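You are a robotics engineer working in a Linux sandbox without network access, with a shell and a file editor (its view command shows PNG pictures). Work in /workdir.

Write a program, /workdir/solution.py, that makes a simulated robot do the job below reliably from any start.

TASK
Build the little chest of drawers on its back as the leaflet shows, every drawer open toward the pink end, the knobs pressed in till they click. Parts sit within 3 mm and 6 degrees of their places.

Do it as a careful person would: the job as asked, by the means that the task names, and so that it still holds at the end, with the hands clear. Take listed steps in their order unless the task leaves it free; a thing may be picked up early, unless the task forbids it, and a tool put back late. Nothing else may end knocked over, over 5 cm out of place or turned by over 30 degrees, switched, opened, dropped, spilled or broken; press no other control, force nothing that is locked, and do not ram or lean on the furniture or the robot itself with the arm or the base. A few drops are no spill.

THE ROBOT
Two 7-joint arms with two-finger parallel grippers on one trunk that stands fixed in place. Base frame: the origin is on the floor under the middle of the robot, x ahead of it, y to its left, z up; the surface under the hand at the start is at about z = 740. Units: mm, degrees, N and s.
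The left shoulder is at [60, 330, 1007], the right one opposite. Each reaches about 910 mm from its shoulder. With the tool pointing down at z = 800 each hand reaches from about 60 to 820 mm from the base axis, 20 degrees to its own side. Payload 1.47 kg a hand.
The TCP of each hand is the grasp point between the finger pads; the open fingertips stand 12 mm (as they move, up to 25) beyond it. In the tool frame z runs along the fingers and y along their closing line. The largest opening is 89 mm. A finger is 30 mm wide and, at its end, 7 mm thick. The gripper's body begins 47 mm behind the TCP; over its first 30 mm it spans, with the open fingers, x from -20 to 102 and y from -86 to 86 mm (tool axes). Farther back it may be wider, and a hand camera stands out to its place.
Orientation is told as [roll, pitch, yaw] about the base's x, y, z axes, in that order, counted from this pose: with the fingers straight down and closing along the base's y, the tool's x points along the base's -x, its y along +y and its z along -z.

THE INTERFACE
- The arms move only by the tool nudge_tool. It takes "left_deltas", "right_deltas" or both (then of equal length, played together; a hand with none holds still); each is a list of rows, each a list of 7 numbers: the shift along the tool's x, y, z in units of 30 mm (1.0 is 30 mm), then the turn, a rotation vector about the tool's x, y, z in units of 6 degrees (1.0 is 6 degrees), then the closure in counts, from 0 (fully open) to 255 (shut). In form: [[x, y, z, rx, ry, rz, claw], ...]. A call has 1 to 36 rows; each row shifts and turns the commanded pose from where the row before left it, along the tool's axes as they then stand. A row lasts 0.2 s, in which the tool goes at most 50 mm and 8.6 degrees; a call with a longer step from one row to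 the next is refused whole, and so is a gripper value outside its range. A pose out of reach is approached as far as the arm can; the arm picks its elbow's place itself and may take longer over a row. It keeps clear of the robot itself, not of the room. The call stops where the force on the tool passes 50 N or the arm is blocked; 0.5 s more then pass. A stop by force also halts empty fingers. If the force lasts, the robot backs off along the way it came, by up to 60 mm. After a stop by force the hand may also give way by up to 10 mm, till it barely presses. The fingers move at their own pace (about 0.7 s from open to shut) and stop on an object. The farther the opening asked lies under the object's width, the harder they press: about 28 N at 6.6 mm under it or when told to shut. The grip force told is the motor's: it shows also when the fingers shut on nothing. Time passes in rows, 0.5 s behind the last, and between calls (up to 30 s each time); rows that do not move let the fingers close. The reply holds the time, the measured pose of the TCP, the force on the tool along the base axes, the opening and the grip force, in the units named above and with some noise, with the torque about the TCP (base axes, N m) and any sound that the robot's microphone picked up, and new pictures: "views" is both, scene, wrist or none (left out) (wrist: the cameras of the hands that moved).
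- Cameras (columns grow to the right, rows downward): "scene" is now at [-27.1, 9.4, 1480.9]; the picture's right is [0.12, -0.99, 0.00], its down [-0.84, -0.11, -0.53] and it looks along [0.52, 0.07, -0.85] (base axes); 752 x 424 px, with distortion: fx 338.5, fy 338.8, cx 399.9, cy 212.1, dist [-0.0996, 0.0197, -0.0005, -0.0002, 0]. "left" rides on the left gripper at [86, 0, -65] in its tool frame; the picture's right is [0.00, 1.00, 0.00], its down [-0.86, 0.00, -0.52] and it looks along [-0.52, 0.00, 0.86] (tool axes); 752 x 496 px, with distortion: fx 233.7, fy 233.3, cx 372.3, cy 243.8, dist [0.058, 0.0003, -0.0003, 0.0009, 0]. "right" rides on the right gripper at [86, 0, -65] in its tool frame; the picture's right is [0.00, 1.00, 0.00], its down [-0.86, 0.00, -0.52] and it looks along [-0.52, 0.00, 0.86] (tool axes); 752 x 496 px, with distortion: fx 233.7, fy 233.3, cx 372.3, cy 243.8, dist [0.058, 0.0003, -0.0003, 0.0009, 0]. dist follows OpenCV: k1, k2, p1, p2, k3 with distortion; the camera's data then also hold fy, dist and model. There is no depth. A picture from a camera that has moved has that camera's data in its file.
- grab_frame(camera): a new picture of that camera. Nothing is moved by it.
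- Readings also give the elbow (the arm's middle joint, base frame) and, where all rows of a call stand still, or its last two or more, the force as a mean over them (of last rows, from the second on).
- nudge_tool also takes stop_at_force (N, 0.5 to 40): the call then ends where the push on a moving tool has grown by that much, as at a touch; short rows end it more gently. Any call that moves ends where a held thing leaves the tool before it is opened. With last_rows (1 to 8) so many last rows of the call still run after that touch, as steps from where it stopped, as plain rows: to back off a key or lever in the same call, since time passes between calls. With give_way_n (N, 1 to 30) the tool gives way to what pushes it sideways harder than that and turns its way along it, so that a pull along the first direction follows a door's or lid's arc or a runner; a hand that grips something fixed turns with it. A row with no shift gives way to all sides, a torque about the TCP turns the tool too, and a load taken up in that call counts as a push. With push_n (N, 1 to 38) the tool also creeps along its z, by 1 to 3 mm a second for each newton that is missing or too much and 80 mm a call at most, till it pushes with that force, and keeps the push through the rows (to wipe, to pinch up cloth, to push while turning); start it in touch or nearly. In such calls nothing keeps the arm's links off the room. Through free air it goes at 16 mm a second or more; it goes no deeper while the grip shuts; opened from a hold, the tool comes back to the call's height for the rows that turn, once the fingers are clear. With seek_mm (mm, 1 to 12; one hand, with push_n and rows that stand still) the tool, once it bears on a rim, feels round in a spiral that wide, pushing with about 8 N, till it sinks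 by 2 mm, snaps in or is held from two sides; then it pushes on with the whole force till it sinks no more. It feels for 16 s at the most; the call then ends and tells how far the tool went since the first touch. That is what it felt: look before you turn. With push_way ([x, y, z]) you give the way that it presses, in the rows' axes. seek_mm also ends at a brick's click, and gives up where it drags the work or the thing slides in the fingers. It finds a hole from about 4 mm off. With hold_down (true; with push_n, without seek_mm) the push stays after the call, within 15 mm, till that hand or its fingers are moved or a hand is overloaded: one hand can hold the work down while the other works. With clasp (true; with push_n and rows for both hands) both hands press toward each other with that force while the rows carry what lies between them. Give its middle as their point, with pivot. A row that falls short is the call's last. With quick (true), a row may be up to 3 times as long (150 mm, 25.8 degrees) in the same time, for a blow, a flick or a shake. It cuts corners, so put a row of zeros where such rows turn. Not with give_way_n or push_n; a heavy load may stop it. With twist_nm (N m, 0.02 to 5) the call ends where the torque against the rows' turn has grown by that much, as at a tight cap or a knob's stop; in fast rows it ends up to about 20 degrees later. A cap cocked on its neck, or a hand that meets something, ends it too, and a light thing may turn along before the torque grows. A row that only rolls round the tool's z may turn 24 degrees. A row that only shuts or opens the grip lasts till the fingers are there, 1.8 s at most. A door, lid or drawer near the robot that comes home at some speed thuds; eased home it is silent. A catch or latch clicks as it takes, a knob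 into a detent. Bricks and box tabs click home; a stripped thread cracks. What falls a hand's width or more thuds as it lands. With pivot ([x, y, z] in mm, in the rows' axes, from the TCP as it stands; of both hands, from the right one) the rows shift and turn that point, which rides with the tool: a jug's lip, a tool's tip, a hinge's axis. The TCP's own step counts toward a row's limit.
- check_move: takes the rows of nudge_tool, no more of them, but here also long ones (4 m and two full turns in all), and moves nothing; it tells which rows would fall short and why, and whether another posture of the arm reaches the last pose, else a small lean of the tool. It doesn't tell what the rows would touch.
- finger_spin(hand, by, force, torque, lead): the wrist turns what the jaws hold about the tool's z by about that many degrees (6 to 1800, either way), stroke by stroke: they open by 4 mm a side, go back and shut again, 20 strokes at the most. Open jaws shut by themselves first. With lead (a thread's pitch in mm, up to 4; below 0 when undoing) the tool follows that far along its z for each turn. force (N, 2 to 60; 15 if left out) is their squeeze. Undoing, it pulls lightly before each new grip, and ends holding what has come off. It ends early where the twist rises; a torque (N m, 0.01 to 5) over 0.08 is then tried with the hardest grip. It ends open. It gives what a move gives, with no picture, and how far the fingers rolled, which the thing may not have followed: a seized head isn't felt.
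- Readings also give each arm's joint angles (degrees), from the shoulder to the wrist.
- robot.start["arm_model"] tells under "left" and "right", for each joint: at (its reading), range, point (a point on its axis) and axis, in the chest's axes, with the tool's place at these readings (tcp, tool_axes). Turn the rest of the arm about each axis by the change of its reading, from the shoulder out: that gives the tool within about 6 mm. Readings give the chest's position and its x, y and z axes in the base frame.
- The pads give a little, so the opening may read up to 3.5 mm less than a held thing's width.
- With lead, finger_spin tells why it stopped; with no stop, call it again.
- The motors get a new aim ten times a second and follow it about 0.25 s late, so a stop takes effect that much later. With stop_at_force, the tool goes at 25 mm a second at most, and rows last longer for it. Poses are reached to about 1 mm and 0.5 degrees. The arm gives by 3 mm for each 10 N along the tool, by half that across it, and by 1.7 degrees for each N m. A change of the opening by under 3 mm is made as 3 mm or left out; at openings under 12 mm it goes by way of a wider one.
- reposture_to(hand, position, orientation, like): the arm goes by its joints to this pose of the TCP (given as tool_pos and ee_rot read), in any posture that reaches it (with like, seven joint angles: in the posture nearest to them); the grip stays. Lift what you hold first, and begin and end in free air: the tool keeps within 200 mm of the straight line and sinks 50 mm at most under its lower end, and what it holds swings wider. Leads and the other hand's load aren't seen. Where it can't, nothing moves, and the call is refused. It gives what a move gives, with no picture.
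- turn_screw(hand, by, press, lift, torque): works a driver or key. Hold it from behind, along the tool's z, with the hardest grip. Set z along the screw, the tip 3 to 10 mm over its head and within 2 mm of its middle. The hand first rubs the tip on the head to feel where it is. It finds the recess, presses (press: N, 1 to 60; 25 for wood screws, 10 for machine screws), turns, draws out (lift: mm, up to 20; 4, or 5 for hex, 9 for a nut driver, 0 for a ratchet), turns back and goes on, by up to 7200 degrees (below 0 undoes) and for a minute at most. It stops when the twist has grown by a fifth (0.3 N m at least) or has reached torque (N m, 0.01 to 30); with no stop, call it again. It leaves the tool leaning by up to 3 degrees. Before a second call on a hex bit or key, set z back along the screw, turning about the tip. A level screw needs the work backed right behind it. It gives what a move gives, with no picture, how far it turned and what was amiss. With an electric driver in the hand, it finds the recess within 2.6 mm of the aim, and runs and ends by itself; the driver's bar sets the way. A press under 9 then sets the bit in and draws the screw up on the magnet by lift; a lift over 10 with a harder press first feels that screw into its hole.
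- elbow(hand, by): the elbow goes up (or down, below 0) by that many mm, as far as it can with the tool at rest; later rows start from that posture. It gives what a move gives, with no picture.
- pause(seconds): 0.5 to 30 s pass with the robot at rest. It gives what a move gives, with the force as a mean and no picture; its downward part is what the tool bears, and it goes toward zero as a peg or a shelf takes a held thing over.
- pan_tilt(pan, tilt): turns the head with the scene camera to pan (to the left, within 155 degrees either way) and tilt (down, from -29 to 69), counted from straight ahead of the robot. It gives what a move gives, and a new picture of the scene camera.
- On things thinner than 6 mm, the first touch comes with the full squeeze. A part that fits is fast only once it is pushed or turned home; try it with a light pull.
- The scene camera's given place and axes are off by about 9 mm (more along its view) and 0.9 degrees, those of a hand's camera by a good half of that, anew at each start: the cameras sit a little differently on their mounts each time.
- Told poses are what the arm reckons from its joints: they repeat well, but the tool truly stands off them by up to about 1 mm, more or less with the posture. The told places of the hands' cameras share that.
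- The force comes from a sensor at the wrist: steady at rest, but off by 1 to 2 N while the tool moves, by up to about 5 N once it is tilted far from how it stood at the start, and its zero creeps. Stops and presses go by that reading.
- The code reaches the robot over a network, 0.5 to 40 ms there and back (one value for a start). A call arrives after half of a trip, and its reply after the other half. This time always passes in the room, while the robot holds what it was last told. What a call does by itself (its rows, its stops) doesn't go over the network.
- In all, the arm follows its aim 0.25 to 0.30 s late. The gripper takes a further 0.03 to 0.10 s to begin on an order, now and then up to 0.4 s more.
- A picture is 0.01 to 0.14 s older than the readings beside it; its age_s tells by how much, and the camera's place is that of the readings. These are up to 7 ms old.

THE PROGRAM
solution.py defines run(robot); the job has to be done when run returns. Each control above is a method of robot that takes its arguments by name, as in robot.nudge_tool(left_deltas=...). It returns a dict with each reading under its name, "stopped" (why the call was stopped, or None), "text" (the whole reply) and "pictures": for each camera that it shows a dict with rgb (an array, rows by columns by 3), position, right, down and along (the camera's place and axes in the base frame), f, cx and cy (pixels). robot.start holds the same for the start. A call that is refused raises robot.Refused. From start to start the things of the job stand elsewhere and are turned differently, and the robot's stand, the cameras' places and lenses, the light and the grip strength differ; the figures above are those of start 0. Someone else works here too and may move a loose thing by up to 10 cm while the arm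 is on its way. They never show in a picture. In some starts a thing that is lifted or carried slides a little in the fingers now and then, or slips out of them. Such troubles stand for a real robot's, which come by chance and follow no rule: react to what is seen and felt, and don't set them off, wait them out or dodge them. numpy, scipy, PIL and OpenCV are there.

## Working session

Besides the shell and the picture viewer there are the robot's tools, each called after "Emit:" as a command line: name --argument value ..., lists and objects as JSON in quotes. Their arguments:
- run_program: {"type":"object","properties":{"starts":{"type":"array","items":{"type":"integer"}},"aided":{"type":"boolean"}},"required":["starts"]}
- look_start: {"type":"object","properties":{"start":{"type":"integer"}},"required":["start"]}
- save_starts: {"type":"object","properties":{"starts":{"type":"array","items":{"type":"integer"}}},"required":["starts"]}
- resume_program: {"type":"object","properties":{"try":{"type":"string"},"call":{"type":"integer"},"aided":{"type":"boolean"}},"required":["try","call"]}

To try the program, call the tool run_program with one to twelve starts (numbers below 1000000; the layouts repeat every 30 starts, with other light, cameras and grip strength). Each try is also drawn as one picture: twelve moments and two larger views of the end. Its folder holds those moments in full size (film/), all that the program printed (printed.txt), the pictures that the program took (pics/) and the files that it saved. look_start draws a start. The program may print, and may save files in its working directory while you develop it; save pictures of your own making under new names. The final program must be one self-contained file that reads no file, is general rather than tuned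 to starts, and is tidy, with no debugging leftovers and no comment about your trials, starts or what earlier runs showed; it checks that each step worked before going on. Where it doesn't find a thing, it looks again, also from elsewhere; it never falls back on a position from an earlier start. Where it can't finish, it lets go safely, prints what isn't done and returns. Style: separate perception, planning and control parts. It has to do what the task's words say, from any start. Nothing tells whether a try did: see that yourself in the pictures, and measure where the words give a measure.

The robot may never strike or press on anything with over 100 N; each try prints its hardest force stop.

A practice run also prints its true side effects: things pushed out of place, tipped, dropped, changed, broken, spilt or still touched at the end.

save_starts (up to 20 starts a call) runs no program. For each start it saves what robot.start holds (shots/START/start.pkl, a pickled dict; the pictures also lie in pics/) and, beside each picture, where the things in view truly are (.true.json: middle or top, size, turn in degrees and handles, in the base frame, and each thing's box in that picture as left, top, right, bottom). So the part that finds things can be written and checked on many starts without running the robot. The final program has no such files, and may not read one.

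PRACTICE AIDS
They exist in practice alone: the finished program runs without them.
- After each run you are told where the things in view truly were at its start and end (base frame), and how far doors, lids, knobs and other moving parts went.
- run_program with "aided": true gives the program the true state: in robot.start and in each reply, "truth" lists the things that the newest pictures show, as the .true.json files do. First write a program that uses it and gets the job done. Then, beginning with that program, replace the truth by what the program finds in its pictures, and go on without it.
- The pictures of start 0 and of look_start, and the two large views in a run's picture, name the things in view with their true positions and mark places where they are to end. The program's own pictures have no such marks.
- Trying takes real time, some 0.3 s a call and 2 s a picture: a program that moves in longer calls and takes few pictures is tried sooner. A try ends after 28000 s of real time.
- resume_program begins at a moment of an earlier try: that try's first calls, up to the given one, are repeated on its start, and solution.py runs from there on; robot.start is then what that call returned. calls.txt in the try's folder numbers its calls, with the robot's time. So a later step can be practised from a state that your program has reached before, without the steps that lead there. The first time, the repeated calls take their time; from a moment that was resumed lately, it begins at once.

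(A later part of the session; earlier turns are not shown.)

View /workdir/v/a.png

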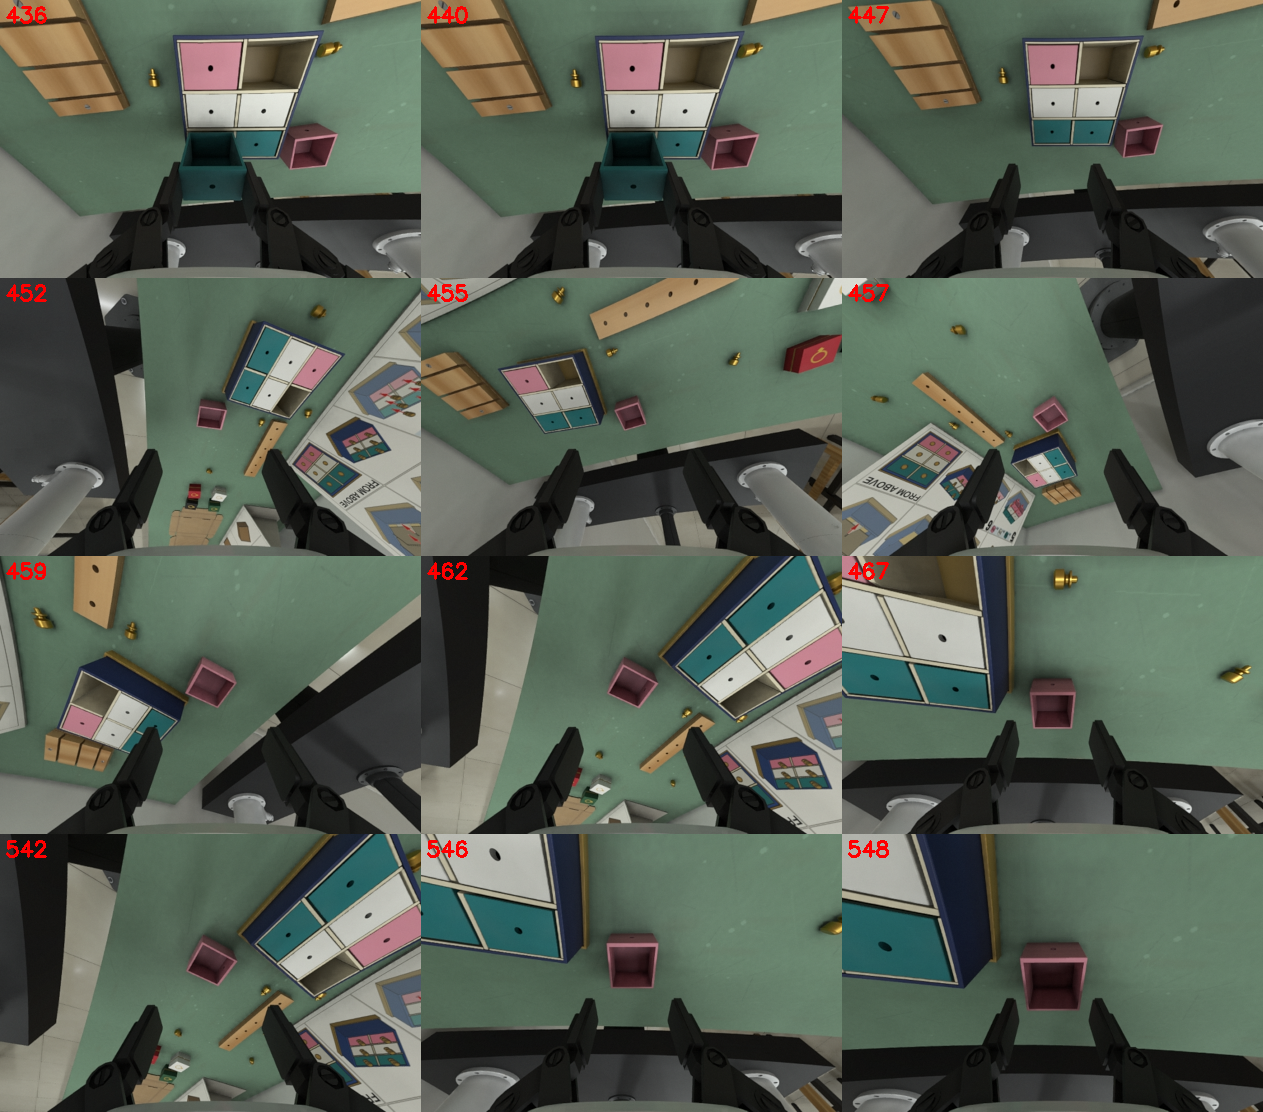

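```bash
cd /workdir && cat src/80_job.py | sed -n 1,260p
```

```text
# ======================================================================================
# Control: getting about and looking
# ======================================================================================


class Scout:
    """Takes the hands from place to place and gathers the pictures that keep the world up to date."""

    def __init__(self, rig, world, motion):
        self.rig, self.world, self.motion, self.tracker = rig, world, motion, Tracker(world)

    def _stride(self, hand, joints, tool=None):
        """One leg of a route. A leg that the robot refuses is gone in two halves."""
        try:
            stopped = hand.reposture(joints, tool)
        except Refused:
            if np.abs(joints - hand.joints).max() < 20:
                raise
            self._stride(hand, (hand.joints + joints) / 2)
            self._stride(hand, joints, tool)
            return
        if stopped:
            raise Failed(f"the {hand.side} arm was stopped on its way: {stopped}")

    def _drive(self, hand, joints, tool=None):
        """Takes the arm by its joints to a posture. Tells whether it found a free way."""
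        for attempt in (0, 1, 3, 5):
            route = self.motion.route(hand, joints, attempt)
            if route is not None:
                with contextlib.suppress(Refused):
                    for stop in route:
                        self._stride(hand, stop, tool if stop is route[-1] else None)
                    return True
        return False

    def park(self, hand):
        joints = self.motion.parking[hand]
        there = np.abs(hand.joints - joints)[3:].max() < 10 and gap(hand.tool, hand.arm.body(joints)[0][0])[0] < 20
        if not there and not self._drive(hand, joints):
            raise Refused(f"the {hand.side} arm has no free way back")

    def travel(self, hand, tool, then=(), alone=True):
        """Brings the tool to a pose, in a posture that leads straight on to the further poses."""
        joints, _ = self.motion.stance(hand, [tool, *then], hand.opening, hand.cargo)
        if joints is None:
            raise Refused(f"the {hand.side} hand can't get there")
        if alone:
            self.park(self.motion.other(hand))
        if not self._drive(hand, joints, tool):
            raise Refused(f"the {hand.side} arm has no free way")

    def view(self, hand, point, yaw, height, slant=0.3):
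        """A list with a picture of that point; it is empty if the hand can't get there."""
        tool = self.motion.lookout(hand, point, yaw, height, slant)
        if tool is not None:
            with contextlib.suppress(Refused):
                self.travel(hand, tool)
                if hand.load is None and hand.opening < WIDEST - 3:
                    hand.set_opening(WIDEST)
                return [hand.look()]
        return []

    def close_views(self, point, yaws, height, slant=0.3):
        """Pictures by the nearer empty hand; the yaws are counted from looking back toward its shoulder."""
        hand = min(self.rig.hands, key=lambda h: (h.load is not None, np.linalg.norm(h.arm.shoulder - point)))
        away = point - hand.arm.shoulder
        ahead = math.degrees(math.atan2(away[1], away[0])) + 180
        return [picture for yaw in yaws for picture in self.view(hand, point, ahead + yaw, height, slant)]

    def watch(self, hand, board):
        """Brings the hand to where it sees the board in the other hand from the side. Tells whether it got there."""
        hand.set_opening(WIDEST)
        for leaning in (True, False):
            joints = self.motion.side_view(hand, board, leaning)
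            if joints is not None and self._drive(hand, joints):
                return True
        return False

    def overview(self):
        """Pictures of the whole table: by the head, or else by the hands from high up."""
        for hand in self.rig.hands:
            self.park(hand)
        (left, right), x = self.rig.hands, np.dot(self.world.extent[:2], (0.75, 0.25))
        views = (left, 370, 90), (left, 170, -90), (right, -100, -90)
        return self.rig.turn_head(5, 54) or [
            picture for hand, y, yaw in views for picture in self.view(hand, np.array([x, y, TABLE]), yaw, 340)]

    def _measure_room(self, pictures, margin):
        self.world.extent, fixtures = measure_room(pictures)
        if self.world.extent is None:
            raise Failed("the table was not seen")
        self.world.fixtures = fixtures.grown(margin)

    def survey(self):
        """Finds the room and the parts, and calibrates the cameras on the drawers."""
        world, tracker, (left, right) = self.world, self.tracker, self.rig.hands
        first = self.rig.first_pictures()
        if measure_room(first)[0] is None:
            first += self.rig.turn_head(30, 54) + self.rig.turn_head(-20, 54)
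        self._measure_room(first, 25)
        for hand in self.rig.hands:
            waiting = tool_down(290, hand.arm.shoulder[1] * 0.97, TABLE + 350, math.copysign(90, hand.arm.shoulder[1]))
            joints = self.motion.stance(hand, [waiting])[0]
            self.motion.parking[hand] = hand.joints if joints is None else joints
        scene = self.overview()
        self._measure_room(first + scene, 25)
        frame_parts, drawers = world.find("back") + world.find("sleeve"), world.find("drawer")
        coloured = [t for t in drawers if t.colour != "white"]
        for thing in frame_parts + coloured:
            tracker.glimpse(thing, scene)

        def middle(things):
            table = np.array([np.mean(world.extent[:2]), 0, TABLE])
            return np.mean([t.middle for t in things if not t.lost] or [table], 0)

        back, sleeve, group = middle(frame_parts[:1]), middle(frame_parts[1:]), middle(coloured)
        rack = (rack_spots(scene, world, world.solids().grown(5)) or [sleeve])[0]
        flank = np.array([world.extent[0] + 150, right.arm.shoulder[1] - 150, TABLE])
        rounds = {left: [((sleeve + rack) / 2, 100, 230), (group + (0, 40, 0), 45, 170), (group + (0, 40, 0), 180, 210),
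                         (group + (0, 40, 0), -90, 160), (back, -90, 220)],
                  right: [(flank, -90, 330), (group, -90, 170), (group + (200, 0, 0), -40, 220),
                          (group + (60, 0, 0), 180, 210), (group, 90, 160),
                          ((back + group) / 2 + (150, 0, 0), 130, 220)]}
        pictures = [p for hand, views in rounds.items() for view in views for p in self.view(hand, *view)]
        for thing in coloured + world.find("strip"):
            tracker.glimpse(thing, pictures)
        calibrate_on_holes(pictures + scene, [t for t in coloured if not t.lost])
        self._measure_room(pictures, 0)
        for thing in coloured + frame_parts + [t for t in drawers if t not in coloured] + world.find("strip"):
            if thing.lost or not tracker.follow(thing, pictures):
                thing.lost = True
                tracker.seek(thing, pictures, [UPRIGHT])
        calibrate_on_holes(pictures + scene, [t for t in drawers if not t.lost])
        tracker.seek_in_rack(world.loose(*DIVIDERS), pictures)
        for thing in world.find("knob"):
            tracker.seek(thing, pictures, RESTS["knob"][:1])
        world.clutter = Clutter(pictures, world)

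    def survey_knobs(self):
        """Looks closely at the knobs and at what lies round them."""
        knobs, pictures = [t for t in self.world.loose("knob") if not t.lost], []
        for yaw in (60, -60):
            looked = []
            for knob in sorted(knobs, key=lambda t: t.middle[1] * yaw):
                if all(np.linalg.norm(knob.middle - point) > 90 for point in looked):
                    looked.append(np.mean([t.middle for t in knobs if np.linalg.norm(t.middle - knob.middle) < 120], 0))
                    pictures += self.close_views(looked[-1], [yaw], 100)
        for knob in knobs:
            knob.lost = not self.tracker.follow(knob, pictures)
        self.world.clutter.add(pictures, self.world)

    def _stations(self, thing):
        """Where to look for a lost thing: where it was last, where the head sees its like, and all over the table."""
        if thing.pose[2, 3] > 0:
            yield thing.middle
        for _, frame in self.tracker.candidates(thing, self.overview(), tries=2)[:2]:
            yield apply(frame, thing.shape.middle)
        x0, _, y0, y1 = self.world.extent
        for y, x in itertools.product(np.linspace(y1 - 130, max(y0, -500) + 100, 4), (x0 + 130, x0 + 380)):
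            yield np.array([x, y, TABLE])

    def _found_in(self, thing, pictures, near, reach):
        if thing.place is not None:
            return self.tracker.seek(thing, pictures)
        if thing.kind in DIVIDERS and self.world.rack.lost:
            unseen = [t for t in self.world.loose(*DIVIDERS) if t.lost]
            if self.tracker.seek_in_rack(unseen or [thing], pictures):
                return True
        return self.tracker.seek_anyhow(thing, pictures, near, reach)

    def look_for(self, thing):
        """Finds a lost thing, and makes sure of it from closer by."""
        for point in self._stations(thing):
            pictures = self.close_views(point, (60, -60, 170), 220, 0.6)
            if len(pictures) > 1 and self._found_in(thing, pictures, point, 190):
                closer = self.close_views(thing.middle, (-100, 80), thing.skin[:, 2].max() - TABLE + 110, 0.5)
                if self._found_in(thing, closer + pictures[:2], thing.middle, 30):
                    for other in self.world.loose(*ENTRY) + [self.world.base]:
                        if other is not thing and not other.lost and np.linalg.norm(other.middle - thing.middle) < 170:
                            self.tracker.follow(other, closer + pictures)
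                    return
            thing.lost = True
        thing.troubles += 2
        raise Failed(f"the {thing} was not found")
```

```bash
cd /workdir && md5sum solution.py && cp solution.py /workdir/dev/solution_12of12.py && cat dev/hdr.py && sed -n 1,200p src/45_tracking.py
```

```text
c4c1c2a33f51de6a49bd5e2f40860e4f  solution.py
exec(open('/workdir/dev/pv.py').read().split("if __name__")[0]+"class FR:"+open('/workdir/dev/pv.py').read().split("class FR:")[1])

# ======================================================================================
# Perception: keeping track of the parts
# ======================================================================================


def spun(frame, shape, axis):
    """The pose turned half round one of its own axes, about the shape's middle."""
    return frame @ pose(shape.middle) @ turn(*(180 * np.eye(3)[axis])) @ pose(-shape.middle)


def face_unevenness(pictures, frame, side, screens):
    """How unevenly lit a drawer's big face is in its best view: an open side is uneven. None without such a view."""
    grid = np.stack(np.meshgrid(np.arange(-22, 23, 2.0), [19.0 * side], np.arange(8, 53, 2.0)), -1).reshape(-1, 3)
    points, middle = apply(frame, grid), apply(frame, grid.mean(0))
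    sizes = [side * frame[:3, 1] @ (p.eye - middle) * p.focal[0] / ((p.eye - middle) ** 2).sum() for p in pictures]
    for k in np.argsort(sizes)[::-1]:
        if sizes[k] > 0.13 and pictures[k].shows(points, screens).all():
            light = np.log(sample(pictures[k].smooth, pictures[k].project(points)).sum(1) + 6)
            light = cv2.blur(light.reshape(23, 23), (3, 3)).ravel()
            plane = np.c_[np.ones(len(grid)), grid[:, ::2]]
            return float(np.std(light - plane @ np.linalg.lstsq(plane, light, rcond=None)[0]))
    return None


def shows_hole(pictures, frame, screens):
    """Whether the drawer's face that should have the hole has it; None if no picture looks at that face."""
    angles = np.arange(8) * math.pi / 4
    ring = np.c_[np.cos(angles), np.sin(angles), np.zeros(8)]
    spots = np.array([(x, y, DEPTH) for x in (-1.5, 0, 1.5) for y in (-1.5, 0, 1.5)])
    face = apply(frame, DEPTH * UP)
    sizes = [frame[:3, 2] @ (p.eye - face) * p.focal[0] / ((p.eye - face) ** 2).sum() * p.shows(face[None], screens)[0]
             for p in pictures]
    if max(sizes, default=0) < 0.3:
        return None
    picture = pictures[int(np.argmax(sizes))]

    def light(points):
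        return sample(picture.smooth, picture.project(apply(frame, points))).sum(-1)

    return bool((light(spots) / light(spots[:, None] + 6 * ring).min(1)).min() < 0.85)


def slot_contrast(pictures, kind, frame, screens):
    """How much a divider's slots stand out from its face where that pose has them, at best; None without a view."""
    (places, (low, high)), contrasts = SLOTS[kind], []
    for picture, place in itertools.product(pictures, places):
        eye = apply(inverse(frame), picture.eye) - (place, 0, (low + high) / 2)
        grid = np.meshgrid(place + np.arange(-8, 8.1), [1.5 * np.sign(eye[1])], np.arange(low + 4, high - 3, 2))
        points = apply(frame, np.stack(grid, -1)[0])
        seen = picture.shows(points.reshape(-1, 3), screens).reshape(points.shape[:2]).all(0)
        if abs(eye[1]) * picture.focal[0] / (eye @ eye) > 0.35 and seen.sum() > 5:
            light = np.log(sample(picture.smooth, picture.project(points[:, seen])) + 6)
            left, middle, right = light[:-12], light[6:-6], light[12:]
            excess = np.linalg.norm(middle - np.clip(middle, np.minimum(left, right), np.maximum(left, right)), axis=2)
            contrasts.append(np.median(excess, 1).max())
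    return max(contrasts, default=None)


class Tracker:
    """Keeps the world's things in line with the pictures."""

    def __init__(self, world):
        self.world = world

    def _mates(self, thing):
        """The things that move with this one."""
        return [thing] if thing.place is None else self.world.chest

    def _screens(self, thing, frame):
        """What may hide a thing that has this pose."""
        middle, screens = apply(frame, thing.shape.middle), Boxes()
        for mate in self._mates(thing):
            if mate is not thing:
                screens += mate.shape.boxes.moved(frame @ inverse(thing.pose) @ mate.pose)
        above = middle[2] - 3 if thing.kind == "knob" else -math.inf
        return (screens + self.world.solids(self._mates(thing), near=middle, above=above)).grown(-0.2)

    def _fit(self, thing, frame, pictures, wide=1.0):
        """Slides and turns a pose, at its height, to where the pictures show the thing. Also how well they agree."""
        shape, screens = thing.shape, self._screens(thing, frame)
        views = nearest_views(pictures, apply(frame, shape.middle), 4, 0.7 * shape.half[1])
        if thing.kind == "knob":
            def match(start, reach, yaws, cell):
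                yaws = yaws if abs(frame[2, 2]) < 0.5 else [0]
                return match_silhouette(views[:3], shape, paints_of("knob"), start, reach, yaws, screens, cell)

            alike, turned = (match(frame, 6 * wide, yaws, 0.6) for yaws in (range(-24, 25, 12), range(36, 325, 12)))
            return match(turned[0] if turned[1] > alike[1] + 0.06 else alike[0], 2, range(-10, 11, 2), 0.3)
        swing = wide * min(5.0, 170 / np.linalg.norm(shape.half))
        ranges = {0: (3 * wide, 0.75 * wide), 1: (3 * wide, 0.75 * wide), 5: (swing, swing / 4)}
        if thing.kind in DIVIDERS and frame[2, 2] > 0.99:
            pivot, spread = frame, (3, 3, 0.01, 2, 0, 3)
        else:
            pivot, spread = pose(apply(frame, shape.middle)), (3, 3, 0.01, 0, 0, 3)
        return fit_pose(views, shape, search_pose(views, shape, frame, pivot, ranges, screens), pivot, spread, screens)

    def _fit_freely(self, thing, frame, witnesses):
        """Refines a pose in all six ways. Also gives how well edges and paint agree with it."""
        pictures, shape, screens = [w.picture for w in witnesses], thing.shape, self._screens(thing, frame)
        if thing.kind == "knob":
            return self._fit(thing, frame, pictures)
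        frame, merit = fit_pose(pictures, shape, self._turned_right(thing, frame, pictures),
                                pose(apply(frame, shape.middle)), [3] * 6, screens)
        paint, seen = np.sum([w.paint_at(apply(frame, shape.core)) for w in witnesses], (0, 2))
        return levelled(frame, shape), merit * paint / max(seen, 0.4 * len(shape.core))

    def _turned_right(self, thing, frame, pictures):
        """Of the poses with the same silhouette, the one that the details show; in doubt, the nearest to the last."""
        shape, screens = thing.shape, self.world.solids([thing], coarse=True).grown(2)
        options = [frame, spun(frame, shape, 2)]
        options += [spun(option, shape, 1) for option in options]

        def merit(option):
            nearness = -gap(option, thing.pose)[1] / 1000
            if thing.kind == "drawer":
                mouth, bottom = (face_unevenness(pictures, option, side, screens) for side in (-1, 1))
                holes = [shows_hole(pictures, end, screens) for end in (option, spun(option, shape, 1))]
                votes = [0 if u is None else np.clip((u - 0.065) / 0.03, -1, 1) for u in (mouth, bottom)]
                votes += [0 if h is None else 2 * h - 1 for h in holes]
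                return np.dot(votes, (1, -1, 1, -1)) + nearness
            if thing.kind in DIVIDERS:
                contrast = slot_contrast(pictures, thing.kind, option, self._screens(thing, option).grown(1))
                return 5 * max((contrast or 0) - 0.07, 0) + nearness
            return option[2, 2] + nearness

        return frame if thing.kind == "knob" else max(options, key=merit)

    def _moved(self, thing, frame):
        """Takes over a new pose; what is built together moves together."""
        motion = frame @ inverse(thing.pose)
        if gap(frame, thing.pose)[0] > 8:
            thing.missed = []
        for part in self._mates(thing):
            part.pose, part.lost = rigid(motion @ part.pose), False

    def _looks(self, thing):
        """The shape and the paints by which a thing's silhouette is known."""
        if thing.place is None or thing.kind == "back":
            return thing.shape, paints_of(thing.kind, thing.colour)
        return Shape(thing.shape.hull, []), ["blue", "board", "gold"] + list(ROWS)

    def in_view(self, thing, picture):
        """Whether nothing hides the place where the thing should be."""
        return sample(picture.open_pixels(self._screens(thing, thing.pose)), picture.project(thing.skin)).mean() > 0.85

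    def upside_down(self, divider, picture):
        """Whether a divider's slots show on its other edge; or, if it has given trouble, are missing on theirs."""
        own, other = (slot_contrast([picture], divider.kind, frame, self._screens(divider, frame).grown(1))
                      for frame in (divider.pose, spun(divider.pose, divider.shape, 1)))
        if other is None:
            return own is not None and own < 0.06 and divider.troubles > 0
        return other > 0.12 + (own or 0)

    def follow(self, thing, pictures):
        """Refines the pose of a thing that should be about where it was. Tells whether it is there."""
        frame, merit = self._fit(thing, thing.pose, pictures)
        if merit < 0.75 and thing.kind != "knob":
            views = nearest_views(pictures, thing.middle, 3)
            rough, score = match_silhouette(views, *self._looks(thing), thing.pose, 14,
                                            np.arange(-12, 13, 3), self.world.solids(self._mates(thing)).grown(1.5))
            if score > 0.2:
                frame, merit = max((frame, merit), self._fit(thing, rough, pictures), key=lambda fit: fit[1])
        if merit < (0.3 if thing.kind == "knob" else 0.42):
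            return False
        lying = thing.kind in DIVIDERS and abs(frame[2, 2]) < 0.8
        self._moved(thing, self._turned_right(thing, frame, pictures) if thing.kind == "drawer" or lying else frame)
        return True

    def candidates(self, thing, pictures, rests=None, tries=4):
        """Rough poses of a lost thing as it may rest on the table, as (score, pose), the best first."""
        if thing.place is not None:
            rests = [(shift(z=TABLE + thing.place[2, 3]), 180)]
        found = search(pictures, *self._looks(thing), rests or RESTS[thing.kind], self.world, self._mates(thing), tries)
        others = self.world.solids(self._mates(thing), coarse=True)
        return [(score, frame) for score, frame in found
                if score > 0.15 and others.distance(apply(frame, [thing.shape.middle]))[0] > 0]

    def seek(self, thing, pictures, rests=None):
        """Searches the whole table for a lost thing. Tells whether it was found."""
        fits = [(score, *self._fit(thing, frame, pictures, 1.4))
                for score, frame in self.candidates(thing, pictures, rests)[:4]]
        fits = [fit for fit in fits if fit[2] > (0.3 if thing.kind == "knob" or fit[0] > 0.7 else 0.45)]
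        if fits:
            frame = max(fits, key=lambda fit: fit[2] * math.sqrt(fit[0]))[1]
            self._moved(thing, self._turned_right(thing, frame, pictures) if thing.place is None else
                        min(frame, spun(frame, thing.shape, 2), key=lambda option: gap(option, thing.pose)[1]))
        return bool(fits)

    def seek_anyhow(self, thing, pictures, near, reach):
        """Searches round a place for a loose part, however it lies. Tells whether it was found."""
        known = self.world.solids([thing]).grown(-0.3)
        witnesses = [Witness(p, paints_of(thing.kind, thing.colour), known) for p in pictures]
        frames = knob_poses(witnesses, near, reach) if thing.kind == "knob" else \
            tumbled_poses(witnesses, thing.shape, near, reach)
        seats = {tuple(place[:2, 3]): self.world.seat(place) for place in self.world.places_for(thing)}
        slots = [self.world.rack.pose @ shift(0, k * RACK_PITCH, RACK_FLOOR) for k in (-1, 0, 1)]
        frames += [frame for frame in [*seats.values(), *(slots if thing.kind in DIVIDERS else ()), thing.pose]
                   if np.linalg.norm((frame[:3, 3] - near)[:2]) < reach]
        frames += [self._fit(thing, frame, pictures, 1.4)[0]
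```

```bash
cd /workdir && sed -n 18,125p src/85_fitter.py; grep -n "class Picture" -A70 src/30_pictures.py | head -130
```

```text
    def _find_again(self, thing, picture):
        """Refines the pose of the thing about to be taken; a move planned for another pose is given up."""
        if thing.kind == "knob" and not self.tracker.in_view(thing, picture):
            return
        before = thing.pose
        found = self.tracker.follow(thing, [picture])
        distance, angle = gap(before, thing.pose)
        if not found or distance > 8 or angle > 20:
            thing.lost = True
            raise Failed(f"the {thing} is not where it was")

    @staticmethod
    def _shut_on(hand, thing, grip):
        hand.set_opening(grip.width - 7)
        if abs(hand.opening - grip.width + 1) > 3.5 or hand.opening < 0.8:
            raise Failed(f"the fingers shut to {hand.opening:.1f} mm on the {thing}")
        hand.hold(thing, centred(inverse(hand.tool) @ thing.pose, inverse(grip.tool)))

    def take(self, move):
        thing, hand, grip = move.thing, move.hand, move.grip
        self.scout.travel(hand, backed(thing.pose @ grip.tool, HOVER), [thing.pose @ grip.tool])
        hand.set_opening(grip.opening)
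        self._find_again(thing, hand.look())
        clear = min(fingertip(grip.width) + 8 - apply(inverse(grip.tool), thing.shape.skin)[:, 2].min(), HOVER - 5)
        hand.go(backed(thing.pose @ grip.tool, clear), step=12)
        self._find_again(thing, hand.look())
        tool = thing.pose @ grip.tool
        hand.go(backed(tool, clear - 3))
        try:
            if hand.move(tool, step=3, stop_at_force=4) and (inverse(tool) @ hand.tool)[2, 3] < -2:
                raise Failed(f"the fingers met something on their way round the {thing}")
            if grip.bears:
                hand.go(backed(tool, -4), step=2)
            self._shut_on(hand, thing, grip)
        except Failed:
            thing.missed.append(grip)
            thing.lost = True
            hand.set_opening(grip.opening)
            hand.move(backed(hand.aim, clear), step=8)
            raise
        thing.missed = []
        hand.go(raised(hand.aim, 25), step=5)
        hand.go(raised(hand.aim, 90))
        self._check_hold(move)

    @staticmethod
    def _holds(move):
        return move.hand.opening > max(move.grip.width - 5, 0.8)

    def _check_hold(self, move):
        if not self._holds(move):
            move.hand.load, move.thing.lost = None, True
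            raise Failed(f"the {move.thing} slipped out")

    def _measure_hold(self, move):
        """Sees how the part sits between the pads. Gives the pictures, the holding hand's first."""
        hand = move.hand
        pictures = [hand.look()] + ([self.scout.motion.other(hand).look()] if move.watched else [])
        self._check_hold(move)
        if move.watched and move.action == "build in":
            self._follow_chest(pictures[:1])
            self.tracker.align(pictures[1])
        hand.hold(move.thing, inverse(pictures[0].tool) @ self.tracker.held_pose(move.thing, pictures, hand.opening))
        return pictures

    @staticmethod
    def _let_go(hand, grip):
        hand.set_opening(grip.width + 9)
        hand.load = None

    def set_down(self, move):
        thing, hand = move.thing, move.hand
        tool = move.spot @ move.grip.tool
        self.scout.travel(hand, raised(tool, 35), [tool])
        if not move.grip.bears:
            self._measure_hold(move)
            tool = move.spot @ inverse(hand.grip)
            hand.go(raised(tool, 33))
        hand.move(raised(tool, 6), step=5, stop_at_force=5)
        hand.move(raised(tool, -2), step=1.5, stop_at_force=3)
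        self._check_hold(move)
        self._let_go(hand, move.grip)
        thing.pose, thing.missed = move.spot, []
        hand.go(backed(hand.aim, 25), step=8)
        hand.go(raised(hand.aim, HOVER))
        thing.lost = thing.skin[:, 2].min() > TABLE + 1 or not self.tracker.follow(thing, [hand.look()])
        thing.troubles += 1

    def leave_below(self, move):
        """Lowers the held part until something bears it, and lets go of it there."""
        hand = move.hand
        hand.move(raised(hand.aim, TABLE - hand.aim[2, 3]), step=3, stop_at_force=3)
        self._let_go(hand, move.grip)
        hand.go(raised(hand.aim, 2 * HOVER), step=10)

    def drag(self, move):
        """Sets the fingertips on or behind the part and takes it along. It is then looked for anew."""
        thing, hand = move.thing, move.hand
        tool, way = thing.pose @ move.grip.tool, move.spot @ inverse(thing.pose)
        self.scout.travel(hand, raised(tool, HOVER), [way @ tool])
        hand.set_opening(move.grip.opening)
        hand.go(raised(tool, 25), step=10)
        if move.grip.bears:
            hand.move(raised(tool, -4), step=1.5, stop_at_force=2)
            hand.press(8, rows=6, along=way[:3, 3])
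        else:
            hand.move(tool, step=2, stop_at_force=3)
            hand.move(way @ raised(hand.aim, 0.5), step=4, stop_at_force=6)
51:class Picture:
52-    """A picture with its camera's pose; `tool` and `screens` are the hand and what it hides."""
53-
54-    def __init__(self, data, camera, tool=None, screens=None):
55-        self.rgb = np.asarray(data["rgb"])
56-        self.camera, self.tool, self.screens = camera, tool, screens or Boxes()
57-        self.told = rigid(pose(data["position"], np.array([data["right"], data["down"], data["along"]]).T))
58-        self.focal = np.array([data["f"], data.get("fy", data["f"])], float)
59-        self.centre = np.array([data["cx"], data["cy"]], float)
60-        self.dist = np.array(data.get("dist", np.zeros(5)), float)
61-        self.smooth = cv2.GaussianBlur(self.rgb.astype(np.float32), (0, 0), 0.6)
62-        logs = np.log(self.smooth + 2)
63-        camera.balance(logs)
64-        logs -= camera.table_colour.astype(np.float32)
65-        self.hues, self.brightness = logs[..., ::2] - logs[..., 1:2], logs.max(2)
66-        self._tensors, self._robot = {}, None
67-
68-    @property
69-    def frame(self):
70-        return self.told @ self.camera.correction
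71-
72-    @property
73-    def eye(self):
74-        return self.frame[:3, 3]
75-
76-    def project(self, points, frame=None):
77-        frame = self.frame if frame is None else frame
78-        local = (np.asarray(points, float) - frame[:3, 3]) @ frame[:3, :3]
79-        depth = np.maximum(local[..., 2], 1e-3)
80-        x, y = np.clip(local[..., 0] / depth, -2.5, 2.5), np.clip(local[..., 1] / depth, -2.5, 2.5)
81-        k1, k2, p1, p2, k3 = self.dist
82-        r2 = x * x + y * y
83-        radial = 1 + r2 * (k1 + r2 * (k2 + r2 * k3))
84-        bent = np.stack([x * radial + 2 * p1 * x * y + p2 * (r2 + 2 * x * x),
85-                         y * radial + p1 * (r2 + 2 * y * y) + 2 * p2 * x * y], -1)
86-        return bent * self.focal + self.centre
87-
88-    def rays(self, pixels):
89-        matrix = np.array([[self.focal[0], 0, self.centre[0]], [0, self.focal[1], self.centre[1]], [0, 0, 1]])
90-        criteria = (cv2.TERM_CRITERIA_COUNT, 25, 0)
91-        flat = cv2.undistortPointsIter(np.asarray(pixels, float).reshape(-1, 1, 2), matrix, self.dist, None, None,
92-                                       criteria).reshape(-1, 2)
93-        return unit(np.c_[flat, np.ones(len(flat))] @ self.frame[:3, :3].T)
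94-
95-    def on_level(self, pixels, height):
96-        """Where the rays through these pixels meet a level plane."""
97-        rays = self.rays(pixels)
98-        return self.eye + rays * ((height - self.eye[2]) / np.minimum(rays[:, 2], -1e-3))[:, None]
99-
100-    def inside(self, pixels, margin=4):
101-        height, width = self.rgb.shape[:2]
102-        return ((pixels > margin) & (pixels < np.array([width, height]) - 1 - margin)).all(-1)
103-
104-    def shows(self, points, screens=None):
105-        """Whether each point is in the picture and hidden neither by the hand nor by the screens."""
106-        ahead = (points - self.eye) @ self.frame[:3, 2] > 10
107-        seen = ahead & self.inside(self.project(points))
108-        for boxes in (self.screens, screens):
109-            if boxes is not None and seen.any():
110-                seen[seen] = boxes.reach(self.eye, points[seen]) >= 1
111-        return seen
112-
113-    def cover(self, boxes):
114-        """A mask of the pixels that these boxes fill."""
115-        mask = np.zeros(self.rgb.shape[:2], np.uint8)
116-        lattice = np.array(list(itertools.product(np.linspace(-1, 1, 6), repeat=3)))
117-        for frame, half in zip(boxes.frames, boxes.halves):
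118-            points = apply(frame, lattice * half)
119-            local = apply(inverse(self.frame), points)
120-            points = points[local[:, 2] > 0.3 * np.abs(local[:, :2]).max(1) + 2]
121-            if len(points):
```

```bash
cd /workdir && cat dev/pv.py | head -90; sed -n 200,225p src/45_tracking.py; sed -n 1,50p src/30_pictures.py; grep -n "def look" -A14 src/70_control.py
```

```text
# usage: pv.py run idx[,idx..] [k] [crop x0,y0,x1,y1] [noov]
exec(open('dev/base.py').read())
class Lazy:
    def __init__(s,d):
        s.log,s.ex=pickle.load(open(d+'/log.pkl','rb'));s.files=[];k=0
        files=[(f[:-5],np.array(json.load(open(f))['position'])) for f in sorted(glob.glob(d+'/pics/*.json'),key=lambda f:(int(os.path.basename(f).split('_')[0]),f)) if 'true' not in f]
        for e in s.log:
            c=[i for i,(f,p) in enumerate(files) if np.abs(p-e['position']).max()<.06 and (i>=k or 'pics/000' in f)]
            s.files.append(files[c[0]][0] if c else None);k=max(k,c[0]+1) if c else k
        try: s.cams=list(pickle.load(open(d+'/state.pkl','rb'))['states'].values())[0]['cams']
        except Exception: s.cams={}
    def __len__(s): return len(s.log)
    def __getitem__(s,i):
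        e,f=s.log[i],s.files[i];c=Camera();c.correction=e['correction'];name=f.split('_')[-1]
        if name in s.cams: c.table_colour=s.cams[name][1]
        p=Picture(vt.load(f),c,e['tool'],Boxes(*e['screens']));p.name=name;p.file=f;p.index=i;return p
def open_run(d):
    P=Lazy(d);return P,P.ex
def world_at(ex,i,first=False):
    s=[x for x in ex['snap'] if x[0]<=i];s=s[-1] if not first else [x for x in ex['snap'] if x[0]>=i][0]
    w=World();w.things=[];w.extent=ex['extent'];w.fixtures=Boxes(*ex['fixtures'])
    for k,c,F,pl,lost in s[2]: t=Thing(k,F,c,lost);t.place=pl;w.things.append(t)
    w.rack=(w.find('rack') or [w.rack])[0]
    return w
if __name__=='__main__' and len(sys.argv)>2 and sys.argv[0].endswith('pv.py'):
    P,ex=open_run('runs/'+sys.argv[1]);k=int(sys.argv[3]) if len(sys.argv)>3 else 1;box=[int(v) for v in sys.argv[4].split(',')] if len(sys.argv)>4 and ',' in sys.argv[4] else None;ims=[]
    for i in map(int,sys.argv[2].split(',')):
        w=world_at(ex,i);p=P[i];it=[] if 'noov' in sys.argv else [(t.shape,t.pose,w.solids([t]).grown(-.2)) if t.kind!='knob' else apply(t.pose,[(0,0,0),(0,0,-17.5)]) for t in w.things if not t.lost]
        ims.append(overlay(p,it,k,box,0.8))
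    vt.save('v/a.png',grid(ims,min(len(ims),max(1,1600//ims[0].shape[1]))))
class FR:
    def __init__(s,st): s.start=st
def offline(d,i,first=False):
    P,ex=open_run('runs/'+d);w=world_at(ex,i,first);n=int(d.split('start')[1])%30
    rig=Rig(FR(pickle.load(open(f'shots/{n}/start.pkl','rb'))));mo=MotionPlanner(w,rig.hands)
    if ex['clutter'] is not None: w.clutter=Clutter.__new__(Clutter);w.clutter.grid=Grid(2.0);w.clutter.field=ex['clutter'].astype(np.float32)
    for h in rig.hands: mo.parking[h]=mo.stance(h,[tool_down(290,h.arm.shoulder[1]*.97,TABLE+350,math.copysign(90,h.arm.shoulder[1]))])[0]
    return P,w,mo,MovePlanner(w,mo)
        frames += [self._fit(thing, frame, pictures, 1.4)[0]
                   for _, frame in self.candidates(thing, pictures, tries=2)[:2]]
        frame, merit = max((self._fit_freely(thing, frame, witnesses) for frame in frames), key=lambda fit: fit[1],
                           default=(None, 0))
        if merit > 0.4:
            self._moved(thing, frame)
        return merit > 0.4

    def seek_in_rack(self, dividers, pictures):
        """Finds these dividers side by side in their rack. Tells whether all of them were found."""
        others, best = self.world.solids(dividers).grown(1.5), (0.45 * len(dividers), None)
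        for spot in rack_spots(pictures, self.world, others):
            boards = top_edges(nearest_views(pictures, spot, 3), spot, others, len(dividers) + 2)
            for order in itertools.permutations(boards, len(dividers)):
                scores, frames = zip(*(board[thing.kind] for board, thing in zip(order, dividers)))
                if all(side_by_side(*pair) for pair in itertools.combinations(frames, 2)):
                    best = max(best, (sum(scores), frames), key=lambda option: option[0])
            if best[0] > 0.6 * len(dividers):
                break
        for thing, frame in zip(dividers, best[1] or ()):
            self._moved(thing, frame)
        found = best[1] is not None and all([self.follow(thing, pictures) for thing in dividers])
        if found and len(dividers) == 3:
            middle = np.mean([thing.middle for thing in dividers], 0)
            self._moved(self.world.rack, flat_pose(*middle[:2], TABLE, yaw_of(dividers[0].pose)))
        return found

# ======================================================================================
# Perception: pictures, and fitting the edges of a model to them
# ======================================================================================


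def sample(image, pixels):
    """The image's values at fractional pixels."""
    flat = np.ascontiguousarray(pixels, np.float32).reshape(-1, 2)
    padded = np.zeros((-(-len(flat) // 1024) * 1024 or 1024, 2), np.float32)
    padded[:len(flat)] = flat
    values = cv2.remap(image, padded.reshape(-1, 1024, 2), None, cv2.INTER_LINEAR, borderMode=cv2.BORDER_REPLICATE)
    return values.reshape(len(padded), -1)[:len(flat)].reshape(pixels.shape[:-1] + image.shape[2:])


# Each paint is a line of hues (log red/green, log blue/green, counted from the table's), with a tolerance
# and the least brightness (log, counted from the table's).
PAINTS = {
    "table": ((0.0, 0.0), (0.0, 0.01), 0.06, -1.6),
    "pink": ((0.5, 0.2), (0.8, 0.27), 0.09, -2.0),
    "white": ((0.17, 0.11), (0.26, 0.11), 0.05, -0.8),
    "teal": ((-0.3, 0.13), (-1.2, 0.22), 0.1, -2.2),
    "blue": ((0.05, 0.35), (-0.2, 0.9), 0.12, -2.2),
    "board": ((0.23, 0.0), (0.32, -0.07), 0.055, -1.4),
    "gold": ((0.34, -0.26), (0.52, -0.8), 0.08, -1.4),
    "wood": ((0.40, -0.11), (0.56, -0.42), 0.08, -2.0),
    "brass": ((0.22, -0.45), (0.62, -1.9), 0.19, -2.2),
    "mirroring brass": ((-0.25, -0.62), (0.85, -0.58), 0.17, -2.2),
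    "glinting brass": ((0.21, -0.08), (0.33, -0.45), 0.08, 0.3),
}


class Camera:
    """What has been learnt about a camera: how it truly sits on its mount, and the table's colour in its pictures."""

    def __init__(self):
        self.correction = np.eye(4)
        self.table_colour = np.log([100.0, 120.0, 101.0])

    def balance(self, logs):
        """Takes the table's colour from a picture that shows enough of it."""
        logs = logs[::4, ::4].reshape(-1, 3)
        hues = logs[:, ::2] - logs[:, 1:2]
        green = (np.abs(hues.sum(1) + 0.36) < 0.15) & (np.abs(hues[:, 0] - hues[:, 1]) < 0.45) & (logs[:, 1] > 3.7)
        if green.mean() > 0.08:
            hue = np.median(hues[green], 0)
            green &= np.linalg.norm(hues - hue, axis=1) < 0.07
            self.table_colour = np.median(logs[green, 1]) + np.insert(np.median(hues[green], 0), 1, 0)


180:    def look(self):
181-        """A picture of the hand's camera, taken with the arm at rest."""
182-        pictures = self._play([[0] * 6], views="wrist")["pictures"]
183-        if self.side not in pictures:
184-            pictures = self.rig.call("grab_frame", camera=self.side)["pictures"]
185-        return self.picture(pictures[self.side])
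```

```bash
cd /workdir && cat dev/base.py; grep -n "def picture" -A10 src/70_control.py; grep -n "def calibrate_on_holes" -A45 src/*.py | cut -d- -f3- | head -70; grep -n "class World" -A40 src/25_world.py; grep -n "^RESTS\|^UPRIGHT" -A6 src/20_models.py; grep -n "CAMERA" src/*.py | head
```

```text
import glob,sys,pickle,json,time,os
os.chdir('/workdir')
for _f in sorted(glob.glob('src/*.py')): exec(compile(open(_f).read(),_f,'exec'))
sys.path.insert(0,'dev'); import vt
np.set_printoptions(suppress=True,precision=2,linewidth=170)
def overlay(p,items,k=2,box=None,gamma=1):
    im=cv2.resize(p.rgb,None,fx=k,fy=k,interpolation=cv2.INTER_CUBIC)
    if gamma!=1: im=(255*(im/255.)**gamma).astype(np.uint8)
    for it in items:
        if isinstance(it,np.ndarray): uv=p.project(it);col=(255,255,0)
        else: o=Outline(p,*it);uv=p.project(apply(it[1],o.points));col=(255,0,0)
        for u in uv: cv2.circle(im,(int(round((u[0]+.5)*k-.5)),int(round((u[1]+.5)*k-.5))),1 if k>2 else 0,col,-1)
    if box: im=im[box[1]*k:box[3]*k,box[0]*k:box[2]*k]
    return im
def box_edges(B,sp=2):
    out=[]
    for F,h in zip(B.frames,B.halves):
        for a,b in np.array(wire_box(h[0],h[1],-h[2],h[2])):
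            out.append(apply(F,np.linspace(a,b,int(np.linalg.norm(a-b)/sp)+2)))
    return np.concatenate(out)
def grid(ims,n):
    h=max(i.shape[0] for i in ims);w=max(i.shape[1] for i in ims)
    ims=[np.pad(i,((0,h-i.shape[0]),(0,w-i.shape[1]),(0,0))) for i in ims]
    ims=ims+[ims[0]*0]*(-len(ims)%n)
    return np.vstack([np.hstack(ims[i:i+n]) for i in range(0,len(ims),n)])
exec(open('dev/x_common.py').read())
def load_run(d):
    """pictures of a run in the order taken, with fresh cameras"""
    log,extra=pickle.load(open(d+'/log.pkl','rb'));cams={k:Camera() for k in ('scene','left','right')};out=[]
    files=[(f[:-5],np.array(json.load(open(f))['position'])) for f in sorted(glob.glob(d+'/pics/*.json')) if 'true' not in f]
    k=0
    for e in log:
        c=[i for i,(f,p) in enumerate(files) if np.abs(p-e['position']).max()<.06 and (i>=k or 'pics/000' in f)]
        if not c: out.append(None);continue
        f=files[c[0]][0];k=max(k,c[0]+1);name=f.split('_')[-1]
        p=Picture(vt.load(f),cams[name],e['tool'],Boxes(*e['screens']));p.name=name;p.file=f;p.logged=e['correction'];p.index=len(out);out.append(p)
    return out,cams,extra
PCOL=dict(table=(0,90,0),pink=(255,100,200),white=(255,255,255),teal=(0,220,220),blue=(40,40,255),board=(200,180,120),brass=(255,60,0),gold=(255,220,0))
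def paintview(p):
    h,w=p.rgb.shape[:2];px=np.stack(np.meshgrid(np.arange(w),np.arange(h)),-1).astype(np.float32);o=np.zeros((h,w,3))
    for k,c in PCOL.items():
        m=p.painted(px,[k])[...,None];o=o*(1-m)+m*c
    return o.astype(np.uint8)
def load_cal(d):
    P,cams,tr=load_run(d);c,th=pickle.load(open(d+'/cal.pkl','rb'))
    for k in c: cams[k].correction=c[k]
    w=World();w.things=[Thing(k,F,col) for k,col,F in th];return P,cams,w
176:    def picture(self, data):
177-        own = (finger_boxes(self.opening) + PALM).grown(1.0).moved(self.tool)
178-        return Picture(data, self.camera, self.tool, own + self.rig.screens(but=self))
179-
180-    def look(self):
181-        """A picture of the hand's camera, taken with the arm at rest."""
182-        pictures = self._play([[0] * 6], views="wrist")["pictures"]
183-        if self.side not in pictures:
184-            pictures = self.rig.call("grab_frame", camera=self.side)["pictures"]
185-        return self.picture(pictures[self.side])
src/40_parts.py:186:def calibrate_on_holes(pictures, drawers):
    """Adjusts the cameras' mounts and the drawers' places until the holes agree in all the pictures."""
    cameras = list(dict.fromkeys(p.camera for p in pictures))
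    holes = np.array([apply(d.pose, DEPTH * UP) for d in drawers])
    values = np.zeros(6 * len(cameras) + 2 * len(holes))

    def unpack(v):
        mounts = {camera: twist(v[6 * k:6 * k + 6]) for k, camera in enumerate(cameras)}
        return mounts, holes + np.pad(v[6 * len(cameras):].reshape(-1, 2), ((0, 0), (0, 1)))

    for reach, tolerances in ((15.0, (8, 3, 1.5)), (4.0, (1, 0.5, 0.4))):
        sightings = [(p, k, find_hole(p, hole, reach)) for p in pictures for k, hole in enumerate(unpack(values)[1])]
        sightings = [s for s in sightings if s[2] is not None]
        if len(sightings) < 4:
            return 0

        def errors(v, sightings=sightings):
            mounts, places = unpack(v)
            return np.concatenate([p.project(places[k], p.told @ mounts[p.camera]) - uv for p, k, uv in sightings])

        for tolerance in tolerances:
            spread = ([5.0] * 3 + [0.6] * 3) * len(cameras) + [20.0] * holes[:, :2].size
            values = minimise(errors, np.full(2 * len(sightings), 10.0), spread, values, tolerance=tolerance)
        for camera, mount in unpack(values)[0].items():
            camera.correction = mount
    for drawer, before, after in zip(drawers, holes, unpack(values)[1]):
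        drawer.pose = pose(after - before) @ drawer.pose
    return int((np.abs(errors(values).reshape(-1, 2)).max(1) < 1).sum())
24:class World:
25-    """What is known of the room: the parts, the wall and leaflets, and the low clutter on the table."""
26-
27-    def __init__(self):
28-        self.things = [Thing(kind, np.eye(4), colour, lost=True) for kind, colour, count in KIT for _ in range(count)]
29-        self.find("back")[0].place = np.eye(4)
30-        self.rack = self.find("rack")[0]
31-        self.extent, self.fixtures, self.clutter = None, Boxes(), None
32-
33-    def on_table(self, points, margin=0.0):
34-        x0, x1, y0, y1 = np.array(self.extent) + margin * np.array([1, -1, 1, -1])
35-        return (points[..., 0] > x0) & (points[..., 0] < x1) & (points[..., 1] > y0) & (points[..., 1] < y1)
36-
37-    def find(self, kind):
38-        return [t for t in self.things if t.kind == kind]
39-
40-    def loose(self, *kinds):
41-        return [t for t in self.things if t.kind in kinds and t.place is None]
42-
43-    @property
44-    def chest(self):
45-        """The back and all that is built into it."""
46-        return [t for t in self.things if t.place is not None]
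47-
48-    @property
49-    def base(self):
50-        """The part from which the chest's places are reckoned: the sleeve once it is in, until then the back."""
51-        return next(t for t in self.find("sleeve") + self.find("back") if t.place is not None)
52-
53-    def seat(self, place):
54-        """The pose of a place of the chest."""
55-        return self.base.pose @ inverse(self.base.place) @ place
56-
57-    def places_for(self, thing):
58-        """The free places of the chest that a part may take, in the back's axes."""
59-        if thing.kind == "drawer":
60-            places = [shift(x, ROWS[thing.colour], FLOOR) for x in (-COLUMN, COLUMN)]
61-        elif thing.kind == "knob":
62-            places = [shift(x, y, FLOOR + DEPTH + KNOB_COLLAR) @ turn(z=yaw)
63-                      for x in (-COLUMN, COLUMN) for y in ROWS.values() for yaw in range(0, 360, 15)]
64-        elif thing.kind == "cross divider":
src/20_models.py:151:CAMERA_BODY = Boxes.spanning((70, 104, -18, 18, -106, -60), (35, 75, -6, 6, -125, -85))
src/20_models.py:157:    return Shape(finger_boxes(opening) + PALM + CAMERA_BODY, [], coarseness=16.0)
```

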